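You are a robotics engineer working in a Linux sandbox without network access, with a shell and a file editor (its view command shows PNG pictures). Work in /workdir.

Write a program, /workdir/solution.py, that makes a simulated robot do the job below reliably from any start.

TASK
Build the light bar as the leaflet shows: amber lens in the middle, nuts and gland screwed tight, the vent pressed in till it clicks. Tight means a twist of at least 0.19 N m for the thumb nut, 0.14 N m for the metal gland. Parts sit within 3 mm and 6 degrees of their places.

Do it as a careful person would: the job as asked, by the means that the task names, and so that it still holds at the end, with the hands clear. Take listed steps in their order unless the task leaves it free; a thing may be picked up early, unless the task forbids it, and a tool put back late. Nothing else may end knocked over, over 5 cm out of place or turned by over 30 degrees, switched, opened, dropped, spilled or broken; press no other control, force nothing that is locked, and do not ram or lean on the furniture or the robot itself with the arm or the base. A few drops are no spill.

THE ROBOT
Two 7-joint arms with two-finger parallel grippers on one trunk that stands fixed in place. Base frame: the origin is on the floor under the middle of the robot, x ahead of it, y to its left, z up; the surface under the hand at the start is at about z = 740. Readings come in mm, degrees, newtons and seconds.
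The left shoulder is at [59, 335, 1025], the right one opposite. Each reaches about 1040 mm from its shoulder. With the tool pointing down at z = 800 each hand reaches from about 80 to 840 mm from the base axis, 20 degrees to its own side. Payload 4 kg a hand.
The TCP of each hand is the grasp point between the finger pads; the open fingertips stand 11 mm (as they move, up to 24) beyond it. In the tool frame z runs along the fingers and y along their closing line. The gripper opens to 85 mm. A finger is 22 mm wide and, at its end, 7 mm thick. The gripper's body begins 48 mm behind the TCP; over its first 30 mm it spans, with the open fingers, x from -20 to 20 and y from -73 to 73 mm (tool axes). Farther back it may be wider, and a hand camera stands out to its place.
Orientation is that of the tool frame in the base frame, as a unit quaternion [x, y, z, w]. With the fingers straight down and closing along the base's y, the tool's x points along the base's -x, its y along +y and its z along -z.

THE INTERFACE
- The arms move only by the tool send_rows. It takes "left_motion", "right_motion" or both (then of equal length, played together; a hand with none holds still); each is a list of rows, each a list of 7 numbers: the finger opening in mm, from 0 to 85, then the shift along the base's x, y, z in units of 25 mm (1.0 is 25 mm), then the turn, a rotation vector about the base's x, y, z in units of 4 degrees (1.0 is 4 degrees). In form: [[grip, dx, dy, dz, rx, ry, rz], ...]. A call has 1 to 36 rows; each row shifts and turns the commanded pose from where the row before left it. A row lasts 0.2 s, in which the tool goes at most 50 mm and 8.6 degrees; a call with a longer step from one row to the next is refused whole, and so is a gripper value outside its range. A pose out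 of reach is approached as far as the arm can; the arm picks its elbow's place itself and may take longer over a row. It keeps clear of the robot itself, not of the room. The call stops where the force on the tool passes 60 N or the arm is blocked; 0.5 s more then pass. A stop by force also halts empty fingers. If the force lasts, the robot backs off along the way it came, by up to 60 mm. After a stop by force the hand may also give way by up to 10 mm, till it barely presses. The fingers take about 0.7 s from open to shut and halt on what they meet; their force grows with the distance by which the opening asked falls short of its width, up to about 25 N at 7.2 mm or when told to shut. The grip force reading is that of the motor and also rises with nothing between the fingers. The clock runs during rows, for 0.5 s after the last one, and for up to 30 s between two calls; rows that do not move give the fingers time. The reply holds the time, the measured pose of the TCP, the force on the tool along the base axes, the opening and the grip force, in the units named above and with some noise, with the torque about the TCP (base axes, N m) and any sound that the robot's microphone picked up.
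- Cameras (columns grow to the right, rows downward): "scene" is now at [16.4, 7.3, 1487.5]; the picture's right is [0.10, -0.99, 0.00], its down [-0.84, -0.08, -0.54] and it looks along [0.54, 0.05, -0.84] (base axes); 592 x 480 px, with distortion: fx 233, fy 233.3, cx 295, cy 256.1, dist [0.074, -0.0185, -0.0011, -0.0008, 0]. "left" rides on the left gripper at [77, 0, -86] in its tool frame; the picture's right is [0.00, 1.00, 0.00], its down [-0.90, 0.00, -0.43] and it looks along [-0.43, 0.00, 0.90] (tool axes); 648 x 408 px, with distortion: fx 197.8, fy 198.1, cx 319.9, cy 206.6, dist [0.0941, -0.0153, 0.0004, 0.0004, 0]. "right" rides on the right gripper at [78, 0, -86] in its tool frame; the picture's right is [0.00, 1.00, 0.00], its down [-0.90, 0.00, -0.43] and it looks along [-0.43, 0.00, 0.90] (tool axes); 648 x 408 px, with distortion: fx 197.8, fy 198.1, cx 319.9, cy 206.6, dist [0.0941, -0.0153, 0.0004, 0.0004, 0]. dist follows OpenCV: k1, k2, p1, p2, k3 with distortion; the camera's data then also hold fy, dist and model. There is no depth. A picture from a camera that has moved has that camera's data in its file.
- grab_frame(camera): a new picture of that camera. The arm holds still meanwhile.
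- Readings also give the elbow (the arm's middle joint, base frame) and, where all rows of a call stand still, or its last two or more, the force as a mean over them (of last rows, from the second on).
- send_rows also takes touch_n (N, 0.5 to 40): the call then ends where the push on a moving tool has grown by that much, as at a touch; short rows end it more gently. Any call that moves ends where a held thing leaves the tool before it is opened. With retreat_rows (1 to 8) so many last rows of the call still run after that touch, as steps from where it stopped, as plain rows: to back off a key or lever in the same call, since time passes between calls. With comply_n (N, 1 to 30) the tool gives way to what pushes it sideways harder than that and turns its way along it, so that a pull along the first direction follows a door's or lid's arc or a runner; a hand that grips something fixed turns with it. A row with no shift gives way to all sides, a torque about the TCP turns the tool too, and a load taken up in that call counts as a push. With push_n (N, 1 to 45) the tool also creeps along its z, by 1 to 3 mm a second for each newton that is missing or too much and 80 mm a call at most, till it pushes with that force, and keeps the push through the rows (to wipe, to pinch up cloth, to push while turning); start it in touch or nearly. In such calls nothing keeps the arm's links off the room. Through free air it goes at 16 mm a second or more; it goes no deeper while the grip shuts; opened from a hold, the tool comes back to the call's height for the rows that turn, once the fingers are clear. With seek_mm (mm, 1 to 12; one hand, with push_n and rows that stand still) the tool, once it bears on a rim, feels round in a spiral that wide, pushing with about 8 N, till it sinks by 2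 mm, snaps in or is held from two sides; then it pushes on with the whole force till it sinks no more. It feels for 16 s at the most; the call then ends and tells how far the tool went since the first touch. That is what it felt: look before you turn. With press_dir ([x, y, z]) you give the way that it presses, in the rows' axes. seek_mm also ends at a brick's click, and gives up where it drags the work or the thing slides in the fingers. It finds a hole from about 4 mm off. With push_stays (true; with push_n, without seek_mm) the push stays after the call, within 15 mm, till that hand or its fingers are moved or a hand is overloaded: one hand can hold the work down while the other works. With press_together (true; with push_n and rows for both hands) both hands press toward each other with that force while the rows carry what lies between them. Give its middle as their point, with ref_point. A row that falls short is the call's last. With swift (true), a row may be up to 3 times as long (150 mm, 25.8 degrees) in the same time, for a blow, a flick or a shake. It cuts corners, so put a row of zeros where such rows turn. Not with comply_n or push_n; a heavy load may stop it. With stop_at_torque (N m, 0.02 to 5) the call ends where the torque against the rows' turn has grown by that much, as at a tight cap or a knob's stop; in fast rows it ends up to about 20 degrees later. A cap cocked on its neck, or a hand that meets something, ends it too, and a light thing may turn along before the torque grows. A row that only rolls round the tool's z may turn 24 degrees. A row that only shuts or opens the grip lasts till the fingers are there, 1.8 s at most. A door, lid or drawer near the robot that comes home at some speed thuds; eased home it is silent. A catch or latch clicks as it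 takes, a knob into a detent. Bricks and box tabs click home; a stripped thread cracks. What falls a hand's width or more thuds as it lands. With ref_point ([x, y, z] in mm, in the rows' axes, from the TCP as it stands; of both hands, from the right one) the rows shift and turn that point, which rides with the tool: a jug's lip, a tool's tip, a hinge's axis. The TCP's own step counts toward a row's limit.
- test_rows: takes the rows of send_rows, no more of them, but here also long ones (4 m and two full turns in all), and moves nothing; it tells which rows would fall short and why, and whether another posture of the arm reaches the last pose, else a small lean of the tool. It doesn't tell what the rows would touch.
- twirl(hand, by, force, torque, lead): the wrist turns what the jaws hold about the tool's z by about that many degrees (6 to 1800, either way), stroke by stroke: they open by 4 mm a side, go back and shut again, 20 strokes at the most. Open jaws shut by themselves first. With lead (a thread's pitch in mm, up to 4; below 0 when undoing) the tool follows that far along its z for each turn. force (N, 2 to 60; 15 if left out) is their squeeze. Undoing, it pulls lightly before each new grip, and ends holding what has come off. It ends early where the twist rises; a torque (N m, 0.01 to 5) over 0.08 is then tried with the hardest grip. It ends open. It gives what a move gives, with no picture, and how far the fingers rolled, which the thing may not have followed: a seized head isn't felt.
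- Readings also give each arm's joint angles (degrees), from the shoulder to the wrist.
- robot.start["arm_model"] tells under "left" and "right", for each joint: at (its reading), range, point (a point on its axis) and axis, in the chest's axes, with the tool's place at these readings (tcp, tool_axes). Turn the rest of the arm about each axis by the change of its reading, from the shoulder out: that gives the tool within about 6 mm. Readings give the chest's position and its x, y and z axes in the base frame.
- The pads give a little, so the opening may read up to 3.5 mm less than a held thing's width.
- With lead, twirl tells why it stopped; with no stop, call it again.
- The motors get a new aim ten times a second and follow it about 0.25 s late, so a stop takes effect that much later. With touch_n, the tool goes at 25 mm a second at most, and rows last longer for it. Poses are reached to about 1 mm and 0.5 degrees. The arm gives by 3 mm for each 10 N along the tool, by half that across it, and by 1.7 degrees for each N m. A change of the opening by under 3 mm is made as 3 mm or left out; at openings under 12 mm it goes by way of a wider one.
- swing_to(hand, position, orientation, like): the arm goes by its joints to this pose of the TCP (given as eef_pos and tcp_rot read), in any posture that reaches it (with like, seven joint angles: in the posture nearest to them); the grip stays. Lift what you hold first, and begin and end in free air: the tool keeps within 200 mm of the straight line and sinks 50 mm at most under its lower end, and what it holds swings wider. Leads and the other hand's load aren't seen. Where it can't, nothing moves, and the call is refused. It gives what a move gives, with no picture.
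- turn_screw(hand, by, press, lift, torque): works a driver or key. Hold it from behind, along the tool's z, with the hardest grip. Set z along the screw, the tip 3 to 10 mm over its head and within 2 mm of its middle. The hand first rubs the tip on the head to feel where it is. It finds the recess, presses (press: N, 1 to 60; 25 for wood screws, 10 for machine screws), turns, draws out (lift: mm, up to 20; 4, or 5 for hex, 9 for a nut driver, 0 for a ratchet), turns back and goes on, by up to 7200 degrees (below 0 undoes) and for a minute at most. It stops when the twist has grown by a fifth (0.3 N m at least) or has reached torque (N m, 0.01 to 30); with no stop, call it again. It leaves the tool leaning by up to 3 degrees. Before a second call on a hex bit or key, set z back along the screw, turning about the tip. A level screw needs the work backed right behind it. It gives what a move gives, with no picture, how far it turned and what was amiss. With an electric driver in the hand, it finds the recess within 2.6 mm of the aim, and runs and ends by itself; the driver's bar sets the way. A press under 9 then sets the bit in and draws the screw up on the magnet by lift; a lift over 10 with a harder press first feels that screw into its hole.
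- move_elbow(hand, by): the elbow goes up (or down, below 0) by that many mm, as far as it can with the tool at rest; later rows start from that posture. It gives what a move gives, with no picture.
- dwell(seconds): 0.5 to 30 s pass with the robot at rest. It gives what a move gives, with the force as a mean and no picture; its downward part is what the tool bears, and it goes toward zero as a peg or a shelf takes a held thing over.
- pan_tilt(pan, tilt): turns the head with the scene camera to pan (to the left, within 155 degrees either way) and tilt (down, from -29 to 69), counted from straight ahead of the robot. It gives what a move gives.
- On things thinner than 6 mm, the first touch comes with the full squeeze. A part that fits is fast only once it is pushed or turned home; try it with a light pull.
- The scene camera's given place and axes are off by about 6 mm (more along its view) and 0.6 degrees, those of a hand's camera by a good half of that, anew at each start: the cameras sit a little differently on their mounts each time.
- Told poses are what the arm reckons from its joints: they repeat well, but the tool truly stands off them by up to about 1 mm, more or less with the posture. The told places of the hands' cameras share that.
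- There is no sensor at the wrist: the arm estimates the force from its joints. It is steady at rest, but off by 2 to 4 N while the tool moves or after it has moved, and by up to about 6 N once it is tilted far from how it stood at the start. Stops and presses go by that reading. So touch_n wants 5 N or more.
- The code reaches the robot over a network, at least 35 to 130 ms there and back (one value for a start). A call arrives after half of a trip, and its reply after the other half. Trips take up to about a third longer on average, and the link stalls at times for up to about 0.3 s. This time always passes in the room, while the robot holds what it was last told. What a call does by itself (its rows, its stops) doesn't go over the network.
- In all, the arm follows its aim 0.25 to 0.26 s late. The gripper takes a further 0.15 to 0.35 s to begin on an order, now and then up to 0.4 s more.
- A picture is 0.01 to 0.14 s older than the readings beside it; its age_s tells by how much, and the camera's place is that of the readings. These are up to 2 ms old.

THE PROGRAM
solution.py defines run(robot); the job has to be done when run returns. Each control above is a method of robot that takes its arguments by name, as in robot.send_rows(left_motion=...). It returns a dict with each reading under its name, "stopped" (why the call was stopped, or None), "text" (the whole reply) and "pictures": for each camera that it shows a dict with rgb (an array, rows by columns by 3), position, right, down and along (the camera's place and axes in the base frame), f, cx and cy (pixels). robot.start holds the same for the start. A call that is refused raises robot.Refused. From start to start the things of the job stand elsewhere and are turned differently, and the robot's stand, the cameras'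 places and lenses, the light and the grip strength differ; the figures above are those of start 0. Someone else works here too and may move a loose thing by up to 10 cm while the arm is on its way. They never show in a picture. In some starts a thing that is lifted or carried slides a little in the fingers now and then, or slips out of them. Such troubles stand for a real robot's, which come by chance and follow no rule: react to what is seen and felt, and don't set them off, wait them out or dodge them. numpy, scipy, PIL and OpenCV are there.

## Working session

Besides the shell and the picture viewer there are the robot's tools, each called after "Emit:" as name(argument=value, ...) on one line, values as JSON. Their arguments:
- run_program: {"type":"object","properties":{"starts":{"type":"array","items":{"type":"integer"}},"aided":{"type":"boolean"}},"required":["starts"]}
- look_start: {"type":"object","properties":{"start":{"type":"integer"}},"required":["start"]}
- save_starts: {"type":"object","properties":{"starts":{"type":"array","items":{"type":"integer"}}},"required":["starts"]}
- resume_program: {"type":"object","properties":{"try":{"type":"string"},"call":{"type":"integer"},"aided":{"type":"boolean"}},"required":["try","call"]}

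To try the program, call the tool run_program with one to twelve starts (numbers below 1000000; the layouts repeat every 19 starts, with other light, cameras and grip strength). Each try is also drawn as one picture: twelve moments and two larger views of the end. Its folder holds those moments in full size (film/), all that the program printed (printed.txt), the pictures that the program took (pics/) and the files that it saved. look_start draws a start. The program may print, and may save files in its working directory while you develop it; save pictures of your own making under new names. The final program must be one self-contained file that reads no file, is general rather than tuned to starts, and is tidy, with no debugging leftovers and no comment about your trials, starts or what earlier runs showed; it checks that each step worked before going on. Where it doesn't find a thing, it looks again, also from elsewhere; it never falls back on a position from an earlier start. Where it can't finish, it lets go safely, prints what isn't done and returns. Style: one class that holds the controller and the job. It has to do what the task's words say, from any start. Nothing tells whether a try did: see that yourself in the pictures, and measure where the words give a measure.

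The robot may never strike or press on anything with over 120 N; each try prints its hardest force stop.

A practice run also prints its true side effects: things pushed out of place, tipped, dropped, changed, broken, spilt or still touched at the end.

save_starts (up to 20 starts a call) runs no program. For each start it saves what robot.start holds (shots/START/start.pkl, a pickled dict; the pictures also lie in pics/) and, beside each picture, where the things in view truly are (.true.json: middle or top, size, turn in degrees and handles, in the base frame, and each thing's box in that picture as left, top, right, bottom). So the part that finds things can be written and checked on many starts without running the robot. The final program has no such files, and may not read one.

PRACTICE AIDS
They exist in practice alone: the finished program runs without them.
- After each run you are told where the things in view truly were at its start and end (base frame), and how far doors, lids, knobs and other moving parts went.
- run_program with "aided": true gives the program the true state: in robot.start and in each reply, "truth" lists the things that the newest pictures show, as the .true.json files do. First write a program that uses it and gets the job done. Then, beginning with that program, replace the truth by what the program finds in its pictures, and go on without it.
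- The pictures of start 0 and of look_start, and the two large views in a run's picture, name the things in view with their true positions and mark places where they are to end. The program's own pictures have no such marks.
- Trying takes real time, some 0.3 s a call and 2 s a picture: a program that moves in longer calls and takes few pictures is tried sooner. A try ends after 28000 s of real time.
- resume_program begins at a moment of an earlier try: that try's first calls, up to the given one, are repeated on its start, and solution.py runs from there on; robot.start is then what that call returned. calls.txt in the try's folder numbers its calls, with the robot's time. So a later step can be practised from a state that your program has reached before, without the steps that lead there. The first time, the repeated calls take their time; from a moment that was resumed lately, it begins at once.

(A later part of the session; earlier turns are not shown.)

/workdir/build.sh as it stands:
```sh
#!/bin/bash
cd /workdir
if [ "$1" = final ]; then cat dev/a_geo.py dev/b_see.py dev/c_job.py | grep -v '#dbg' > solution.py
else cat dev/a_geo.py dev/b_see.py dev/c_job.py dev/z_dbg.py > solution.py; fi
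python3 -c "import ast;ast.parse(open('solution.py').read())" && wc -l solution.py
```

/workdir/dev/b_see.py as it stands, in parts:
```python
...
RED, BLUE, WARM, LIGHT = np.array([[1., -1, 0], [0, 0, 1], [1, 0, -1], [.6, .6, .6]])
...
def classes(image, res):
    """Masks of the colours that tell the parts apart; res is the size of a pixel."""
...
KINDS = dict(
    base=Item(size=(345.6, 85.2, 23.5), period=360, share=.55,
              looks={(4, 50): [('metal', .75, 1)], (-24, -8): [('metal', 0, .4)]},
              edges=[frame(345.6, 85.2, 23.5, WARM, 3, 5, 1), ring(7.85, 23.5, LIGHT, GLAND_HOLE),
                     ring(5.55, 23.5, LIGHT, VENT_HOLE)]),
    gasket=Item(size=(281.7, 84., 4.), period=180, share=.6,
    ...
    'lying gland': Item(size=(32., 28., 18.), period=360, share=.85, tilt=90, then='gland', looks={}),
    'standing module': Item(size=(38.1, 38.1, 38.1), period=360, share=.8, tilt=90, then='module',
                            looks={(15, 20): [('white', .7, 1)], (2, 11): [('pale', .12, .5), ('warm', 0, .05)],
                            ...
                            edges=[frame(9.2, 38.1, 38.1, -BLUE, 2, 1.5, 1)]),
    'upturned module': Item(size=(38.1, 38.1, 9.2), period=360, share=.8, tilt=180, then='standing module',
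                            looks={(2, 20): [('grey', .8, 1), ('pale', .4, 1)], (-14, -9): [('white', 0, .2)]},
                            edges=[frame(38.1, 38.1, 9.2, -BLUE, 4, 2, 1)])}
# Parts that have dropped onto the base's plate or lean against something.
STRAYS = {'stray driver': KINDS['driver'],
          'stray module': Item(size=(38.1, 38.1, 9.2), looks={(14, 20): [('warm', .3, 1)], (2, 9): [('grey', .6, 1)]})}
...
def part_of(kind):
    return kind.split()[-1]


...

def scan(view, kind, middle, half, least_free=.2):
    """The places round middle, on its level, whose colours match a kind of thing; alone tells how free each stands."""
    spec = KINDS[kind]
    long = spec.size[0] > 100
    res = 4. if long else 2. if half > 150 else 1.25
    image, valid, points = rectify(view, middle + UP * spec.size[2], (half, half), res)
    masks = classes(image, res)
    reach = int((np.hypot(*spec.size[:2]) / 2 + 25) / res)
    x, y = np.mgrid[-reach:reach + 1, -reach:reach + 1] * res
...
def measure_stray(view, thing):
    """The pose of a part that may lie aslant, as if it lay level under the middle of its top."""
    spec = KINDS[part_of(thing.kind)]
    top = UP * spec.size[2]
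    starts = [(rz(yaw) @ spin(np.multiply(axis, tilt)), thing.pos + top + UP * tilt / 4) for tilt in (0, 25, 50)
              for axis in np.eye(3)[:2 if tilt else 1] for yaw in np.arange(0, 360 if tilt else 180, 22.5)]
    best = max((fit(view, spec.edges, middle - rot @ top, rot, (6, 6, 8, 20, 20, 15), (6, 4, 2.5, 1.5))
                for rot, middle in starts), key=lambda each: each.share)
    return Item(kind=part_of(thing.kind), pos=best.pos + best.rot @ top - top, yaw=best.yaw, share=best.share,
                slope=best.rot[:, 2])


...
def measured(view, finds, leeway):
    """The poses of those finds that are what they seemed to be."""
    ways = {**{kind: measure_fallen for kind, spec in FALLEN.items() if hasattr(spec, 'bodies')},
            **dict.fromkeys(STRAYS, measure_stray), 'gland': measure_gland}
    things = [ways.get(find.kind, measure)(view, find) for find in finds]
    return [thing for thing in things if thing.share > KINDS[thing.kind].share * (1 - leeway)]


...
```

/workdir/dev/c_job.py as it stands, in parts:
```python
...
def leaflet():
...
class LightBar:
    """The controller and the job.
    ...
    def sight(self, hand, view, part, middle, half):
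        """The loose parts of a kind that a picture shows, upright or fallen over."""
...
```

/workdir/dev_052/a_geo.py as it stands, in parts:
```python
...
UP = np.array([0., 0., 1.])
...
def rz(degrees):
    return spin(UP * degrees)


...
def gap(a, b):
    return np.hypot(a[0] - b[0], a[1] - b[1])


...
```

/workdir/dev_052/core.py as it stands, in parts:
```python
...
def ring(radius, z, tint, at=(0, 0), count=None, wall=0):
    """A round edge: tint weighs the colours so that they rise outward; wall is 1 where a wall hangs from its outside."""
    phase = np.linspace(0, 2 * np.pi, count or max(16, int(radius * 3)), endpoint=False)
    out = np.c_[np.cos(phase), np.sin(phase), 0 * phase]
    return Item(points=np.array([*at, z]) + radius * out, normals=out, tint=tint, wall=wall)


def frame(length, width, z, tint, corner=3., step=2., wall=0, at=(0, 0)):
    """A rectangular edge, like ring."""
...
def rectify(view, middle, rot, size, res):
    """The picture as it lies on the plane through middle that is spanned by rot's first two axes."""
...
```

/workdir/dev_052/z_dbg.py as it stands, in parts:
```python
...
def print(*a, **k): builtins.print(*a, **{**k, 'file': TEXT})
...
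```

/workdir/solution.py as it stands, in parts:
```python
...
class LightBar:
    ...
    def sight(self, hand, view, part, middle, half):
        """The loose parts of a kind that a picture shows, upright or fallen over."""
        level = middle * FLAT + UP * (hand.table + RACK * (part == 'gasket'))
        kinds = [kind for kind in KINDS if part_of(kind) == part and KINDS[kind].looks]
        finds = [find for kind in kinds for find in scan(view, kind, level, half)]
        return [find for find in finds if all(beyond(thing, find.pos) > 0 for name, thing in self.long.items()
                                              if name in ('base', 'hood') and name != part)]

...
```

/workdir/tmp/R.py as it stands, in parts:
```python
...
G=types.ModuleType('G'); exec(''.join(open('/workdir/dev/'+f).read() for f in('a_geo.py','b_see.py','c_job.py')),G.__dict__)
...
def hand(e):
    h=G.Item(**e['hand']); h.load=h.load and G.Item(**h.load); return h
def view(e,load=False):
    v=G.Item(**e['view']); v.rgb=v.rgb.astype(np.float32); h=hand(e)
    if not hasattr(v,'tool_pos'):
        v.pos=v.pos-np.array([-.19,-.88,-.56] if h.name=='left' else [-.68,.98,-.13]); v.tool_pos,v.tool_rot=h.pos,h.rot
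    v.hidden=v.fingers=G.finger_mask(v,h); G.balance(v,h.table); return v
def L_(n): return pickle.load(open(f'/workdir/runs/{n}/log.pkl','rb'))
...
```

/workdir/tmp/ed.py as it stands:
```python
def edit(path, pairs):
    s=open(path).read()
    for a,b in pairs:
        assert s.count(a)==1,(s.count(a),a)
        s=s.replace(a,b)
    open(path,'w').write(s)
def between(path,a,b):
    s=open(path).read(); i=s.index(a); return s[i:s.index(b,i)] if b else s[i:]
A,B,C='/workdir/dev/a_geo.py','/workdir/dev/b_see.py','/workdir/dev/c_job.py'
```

View /workdir/tmp/a.png

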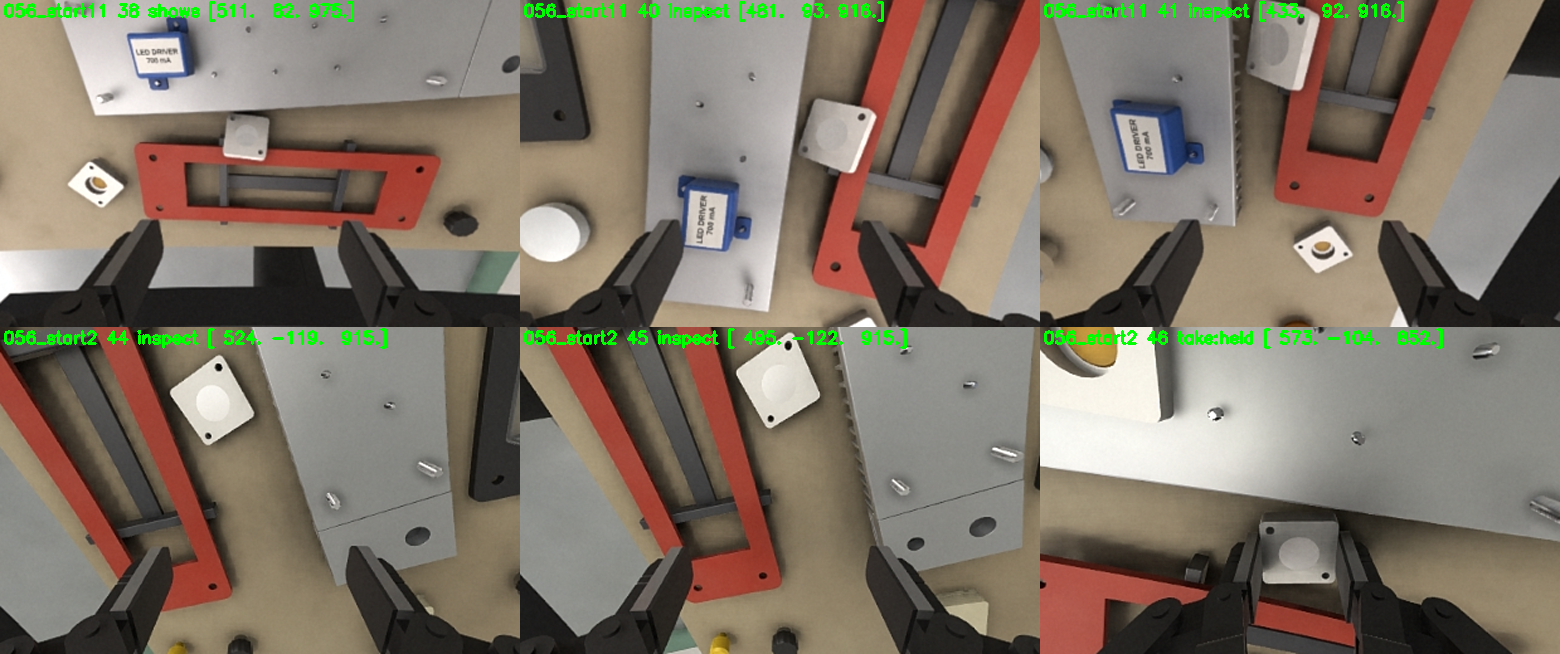

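```bash
cd /workdir/tmp; cp -r ../dev ../dev_056; cat > e1.py <<'EOF'
from ed import *
edit(B,[("""                            looks={(2, 20): [('grey', .8, 1), ('pale', .4, 1)], (-14, -9): [('white', 0, .2)]},
                            edges=[frame(38.1, 38.1, 9.2, -BLUE, 4, 2, 1)])}""",
"""                            looks={(2, 20): [('grey', .8, 1), ('pale', .4, 1), ('warm', 0, .02)],
                                   (-14, -9): [('white', 0, .2)]},
                            edges=[frame(38.1, 38.1, 9.2, -BLUE, 4, 2, 1),
                                   *(ring(1.9, 9.2, LIGHT, (at, at)) for at in (14, -14))])}"""),
("""    spec = KINDS[part_of(thing.kind)]
    top = UP * spec.size[2]
""","""    kind = thing.kind.replace('stray ', '')
    spec = KINDS[kind]
    top = UP * spec.size[2]
"""),
("""    return Item(kind=part_of(thing.kind), pos=best.pos + best.rot @ top - top, yaw=best.yaw, share=best.share,
                slope=best.rot[:, 2])""","""    return Item(kind=kind, pos=best.pos + best.rot @ top - top, yaw=best.yaw, share=best.share, slope=best.rot[:, 2])"""),
("**dict.fromkeys(STRAYS, measure_stray)","**dict.fromkeys([*STRAYS, 'upturned module'], measure_stray)"),
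])
EOF
python3 e1.py; python3 -V; cat > t1.py <<'EOF'
from R import *
import time,re,sys
for run in sys.argv[1:]:
    L=L_(run)
    for i,e in enumerate(L):
        if e['tag']!='inspect' or e['kind']!='module' or not e['truth'] or i>100: continue
        v=view(e); b=e['base']; job=G.LightBar.__new__(G.LightBar); job.long={'base':G.Item(kind='base',pos=b[0],yaw=b[1],rot=G.rz(b[1]))}
        job.done=[0]*[s.at[0] for s in G.leaflet()].index(e['step'][0])
        t0=time.time(); fs=job.sight(hand(e),v,e['kind'],v.pos,130); fs=[f for f in fs if f.kind in G.FALLEN]; th=[(f.kind,G.measured(v,[f],.25)) for f in fs]
        tr=[(x['centre'],x['tilt']) for x in e['truth'] if e['kind'] in x['name'] and G.gap(x['centre'],v.pos)<100]
        print(run[4:],i,len(fs),[(k[:4],*m[0].pos.round(1),round(m[0].share,2),round(np.degrees(np.arccos(getattr(m[0],'slope',G.UP)[2])))) for k,m in th if m],tr,round(time.time()-t0),flush=True)
EOF
(python3 t1.py 056_start11 > o1.txt &  python3 t1.py 056_start2 056_start6 > o2.txt; wait); cat o1.txt o2.txt | cut -c1-250
```

```text
Python 3.13.15
start11 31 6 [] [([527.0, 318.0, 744.0], 0)] 7
start11 34 4 [('uptu', 581.3, 462.6, 745.9, 0.7, 24)] [([658.0, 544.0, 744.0], 0)] 6
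start11 40 4 [('stan', 441.9, 79.6, 740.3, 0.68, 0), ('uptu', 445.2, 91.3, 749.7, 1.0, 36)] [([443.0, 89.0, 755.0], 144)] 5
start11 41 3 [] [([443.0, 89.0, 755.0], 144)] 4
start11 42 4 [('uptu', 615.6, 189.9, 744.1, 0.61, 18), ('uptu', 445.1, 91.5, 749.7, 0.98, 36)] [([443.0, 89.0, 755.0], 144)] 8
start11 43 6 [] [([390.0, 240.0, 744.0], 0)] 12
start11 49 1 [] [([331.0, 421.0, 744.0], 0)] 0
start11 50 1 [] [([331.0, 421.0, 744.0], 0)] 4
start11 54 8 [('uptu', 626.8, 273.0, 745.9, 0.64, 34)] [([536.0, 304.0, 744.0], 0)] 14
start11 58 2 [('stan', 595.8, 35.9, 740.3, 0.64, 0), ('uptu', 590.9, 39.6, 740.1, 1.0, 0)] [([592.0, 38.0, 744.0], 180), ([510.0, 99.0, 768.0], 0)] 4
start11 59 3 [('uptu', 592.1, 39.9, 740.8, 1.0, 2)] [([592.0, 38.0, 744.0], 180)] 4
start11 62 8 [('uptu', 657.0, 375.4, 740.2, 1.0, 1)] [([659.0, 374.0, 744.0], 180)] 13
start11 65 4 [('stan', 510.5, 664.8, 740.3, 0.94, 0)] [([513.0, 665.0, 759.0], 90)] 8
start11 68 4 [('uptu', 584.6, 461.1, 753.1, 0.62, 28)] [([682.0, 471.0, 744.0], 0)] 5
start11 77 2 [] [] 6
start11 78 2 [] [] 6
start11 79 2 [] [] 5
start11 80 3 [] [] 4
start11 81 2 [] [] 4
start11 82 0 [] [] 0
start11 83 2 [] [] 0
start11 84 4 [('uptu', 543.3, 402.7, 744.2, 0.63, 49)] [] 7
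start11 85 0 [] [] 0
start11 88 2 [] [] 4
start11 91 0 [] [] 0
start11 92 1 [] [([510.0, 99.0, 768.0], 0)] 3
start11 93 1 [] [] 3
start11 94 1 [] [] 0
start11 95 2 [] [] 3
start11 96 1 [] [] 0
start11 97 1 [] [] 3
start11 98 1 [] [([443.0, 89.0, 755.0], 144), ([513.0, 52.0, 768.0], 0), ([510.0, 99.0, 768.0], 0)] 0
start11 99 3 [] [([443.0, 89.0, 755.0], 144), ([513.0, 52.0, 768.0], 0), ([510.0, 99.0, 768.0], 0)] 10
start11 100 1 [] [] 1
start2 31 5 [] [([466.0, 363.0, 744.0], 0), ([469.0, 291.0, 744.0], 0)] 7
start2 34 4 [('uptu', 669.3, 338.6, 748.5, 0.62, 61)] [([561.0, 424.0, 744.0], 0)] 5
start2 40 3 [('stan', 458.9, 289.5, 739.3, 0.72, 0), ('uptu', 356.4, 305.7, 741.4, 0.69, 111)] [([421.0, 210.0, 744.0], 0), ([469.0, 291.0, 744.0], 0)] 4
start2 44 2 [('stan', 499.6, -137.2, 740.1, 0.8, 0), ('uptu', 496.8, -126.6, 740.3, 1.0, 1)] [([567.0, -49.0, 768.0], 0), ([497.0, -128.0, 744.0], 180)] 5
start2 45 3 [('stan', 494.1, -138.0, 740.1, 0.68, 0), ('uptu', 496.5, -126.9, 740.3, 1.0, 2)] [([497.0, -128.0, 744.0], 180)] 4
start2 48 3 [('uptu', 488.5, -440.0, 740.6, 1.0, 2)] [([488.0, -441.0, 744.0], 180)] 5
start2 53 1 [('stan', 608.1, -607.0, 740.1, 0.94, 0)] [([607.0, -608.0, 759.0], 90)] 0
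start2 56 2 [] [([488.0, -656.0, 744.0], 0)] 0
start2 62 1 [] [([469.0, 291.0, 744.0], 0)] 0
start2 64 2 [] [([391.0, 320.0, 744.0], 0)] 3
start2 65 0 [] [([391.0, 320.0, 744.0], 0)] 0
start2 69 1 [('stan', 513.1, -130.6, 740.1, 0.79, 0)] [([567.0, -49.0, 768.0], 0), ([572.0, -95.0, 768.0], 0), ([520.0, -128.0, 757.0], 49)] 0
start2 70 0 [] [([567.0, -49.0, 768.0], 0), ([572.0, -95.0, 768.0], 0), ([520.0, -128.0, 757.0], 49)] 0
start2 73 2 [] [([592.0, 316.0, 744.0], 0)] 6
start6 35 3 [] [([455.0, 342.0, 744.0], 0)] 13
start6 38 4 [('stan', 560.0, 543.1, 739.5, 0.94, 0), ('uptu', 510.1, 660.5, 744.2, 0.64, 32)] [([561.0, 543.0, 759.0], 90)] 10
start6 41 3 [('stan', 659.0, 483.9, 739.5, 0.75, 0), ('uptu', 655.7, 495.3, 740.4, 1.0, 1)] [([656.0, 496.0, 744.0], 180)] 4
start6 54 3 [('stan', 559.2, 424.4, 739.5, 0.94, 0)] [([560.0, 425.0, 759.0], 90)] 6
start6 57 5 [] [([585.0, 543.0, 744.0], 0)] 16
start6 62 6 [('stan', 633.1, 315.1, 739.5, 0.64, 0), ('uptu', 558.9, 203.9, 744.2, 0.64, 16)] [([633.0, 304.0, 744.0], 0)] 17
start6 68 6 [('uptu', 564.4, 205.4, 748.3, 0.63, 36)] [([683.0, 179.0, 744.0], 0)] 12
start6 73 7 [('stan', 466.2, 145.5, 739.5, 0.64, 0), ('uptu', 552.7, 202.9, 750.1, 0.67, 13), ('uptu', 391.8, 178.7, 750.3, 0.66, 54)] [([464.0, 160.0, 744.0], 0)] 14
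start6 74 6 [('uptu', 403.5, 215.0, 733.6, 0.66, 109)] [([464.0, 160.0, 744.0], 0)] 9
```

```bash
cd /workdir/tmp; cat > t2.py <<'EOF'
from R import *
L=L_('056_start11'); ims=[]
for i in (40,41,42,98,99):
    e=L[i]; v=view(e); h=hand(e)
    for lf in (.2,0):
        fs=G.scan(v,'upturned module',np.array([443,89,740.]),130,lf)
        fs=[f for f in fs if G.gap(f.pos,(443,89))<40]
        print(i,lf,v.pos.round(),[(f.pos.round(),round(f.alone,2),round(G.measure_stray(v,f).share,2)) for f in fs])
    img,valid,p=G.rectify(v,np.array([443,89,749.]),(50,50),.5); m=G.classes(img,.5)
    x,y=np.mgrid[-100:101,-100:101]*.5; b=np.hypot(x,y)<17; o=(np.hypot(x,y)>28)&(np.hypot(x,y)<33)
    print('  ',{k:round(m[k][b].mean(),2) for k in('grey','pale','white','warm')},round(m['white'][o].mean(),2))
    ims.append(np.vstack([np.clip(img[...,::-1],0,255)*valid[...,None],np.dstack([m['grey'],m['pale'],m['table']])*255]).astype(np.uint8))
cv2.imwrite('a.png',np.hstack(ims))
EOF
python3 t2.py
```

```text
40 0.2 [481.  93. 916.] [(array([438.,  91., 740.]), 0.33, 1.0)]
40 0 [481.  93. 916.] [(array([438.,  92., 740.]), 0.31, 1.0)]
   {'grey': 1.0, 'pale': 0.92, 'white': 0.78, 'warm': 0.0} 0.22
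41 0.2 [433.  92. 916.] [(array([437.,  86., 740.]), 0.26, 0.47)]
41 0 [433.  92. 916.] [(array([439.,  91., 740.]), 0.2, 1.0)]
   {'grey': 1.0, 'pale': 0.52, 'white': 0.33, 'warm': 0.0} 0.0
42 0.2 [508. 100. 916.] [(array([436.,  92., 740.]), 0.27, 0.99)]
42 0 [508. 100. 916.] [(array([437.,  92., 740.]), 0.26, 0.98)]
   {'grey': 1.0, 'pale': 0.91, 'white': 0.69, 'warm': 0.0} 0.29
98 0.2 [431.  90. 916.] []
98 0 [431.  90. 916.] [(array([438.,  93., 740.]), 0.04, 1.0)]
   {'grey': 1.0, 'pale': 0.33, 'white': 0.05, 'warm': 0.0} 0.0
99 0.2 [485. 119. 916.] [(array([434.,  80., 740.]), 0.21, 0.59)]
99 0 [485. 119. 916.] [(array([436.,  90., 740.]), 0.1, 0.64)]
   {'grey': 1.0, 'pale': 0.67, 'white': 0.0, 'warm': 0.0} 0.02
```

View /workdir/tmp/a.png

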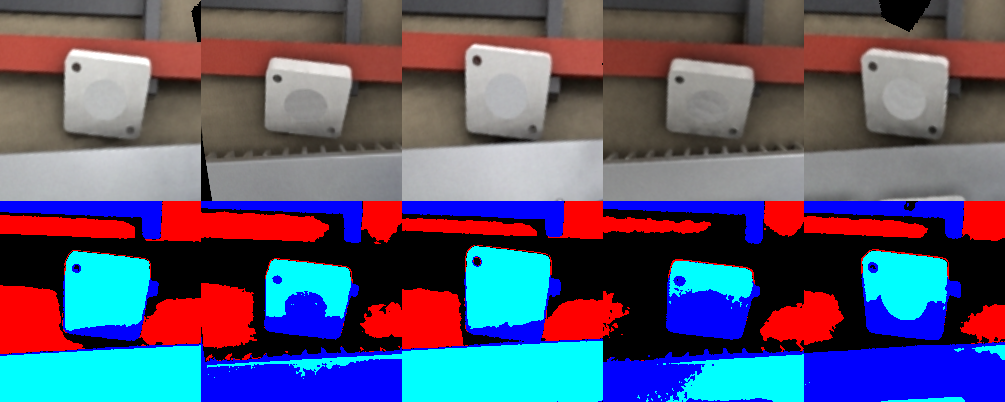

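```bash
cd /workdir/tmp; cat > e1.py <<'EOF'
from ed import *
edit(B,[("'standing module': Item(size=(38.1, 38.1, 38.1), period=360, share=.8,","'standing module': Item(size=(38.1, 38.1, 38.1), period=360, share=.88,"),
("'upturned module': Item(size=(38.1, 38.1, 9.2), period=360, share=.8,","'upturned module': Item(size=(38.1, 38.1, 9.2), period=360, share=.9,"),
("def scan(view, kind, middle, half, least_free=.2):","def scan(view, kind, middle, half, least_free):")])
edit(C,[("for find in scan(view, kind, level, half)]","for find in scan(view, kind, level, half, .2 - self.leeway)]")])
EOF
python3 e1.py; cd ..; grep -n "scan(" dev/*.py; ./build.sh final; awk 'length>120{print FILENAME": "FNR}' solution.py; grep -n -E "dbg|INJECT|RNG|truth|print\(" solution.py; cp solution.py tmp/final_057.py; rm -rf dev_057; cp -r dev dev_057; rm -rf dev_056; python3 -c "import solution"
```

```text
dev/b_see.py:155:def scan(view, kind, middle, half, least_free):
dev/c_job.py:346:        finds = [find for kind in kinds for find in scan(view, kind, level, half, .2 - self.leeway)]
dev/c_job.py:351:                      for find in scan(view, 'stray ' + part, level + UP * PLATE, half, 0)
1270 solution.py
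1253:                print('Setback:', why)
1266:        print('Not done: ' + ', '.join(step.kind for step in self.todo) if self.todo else 'The light bar is built.')
```

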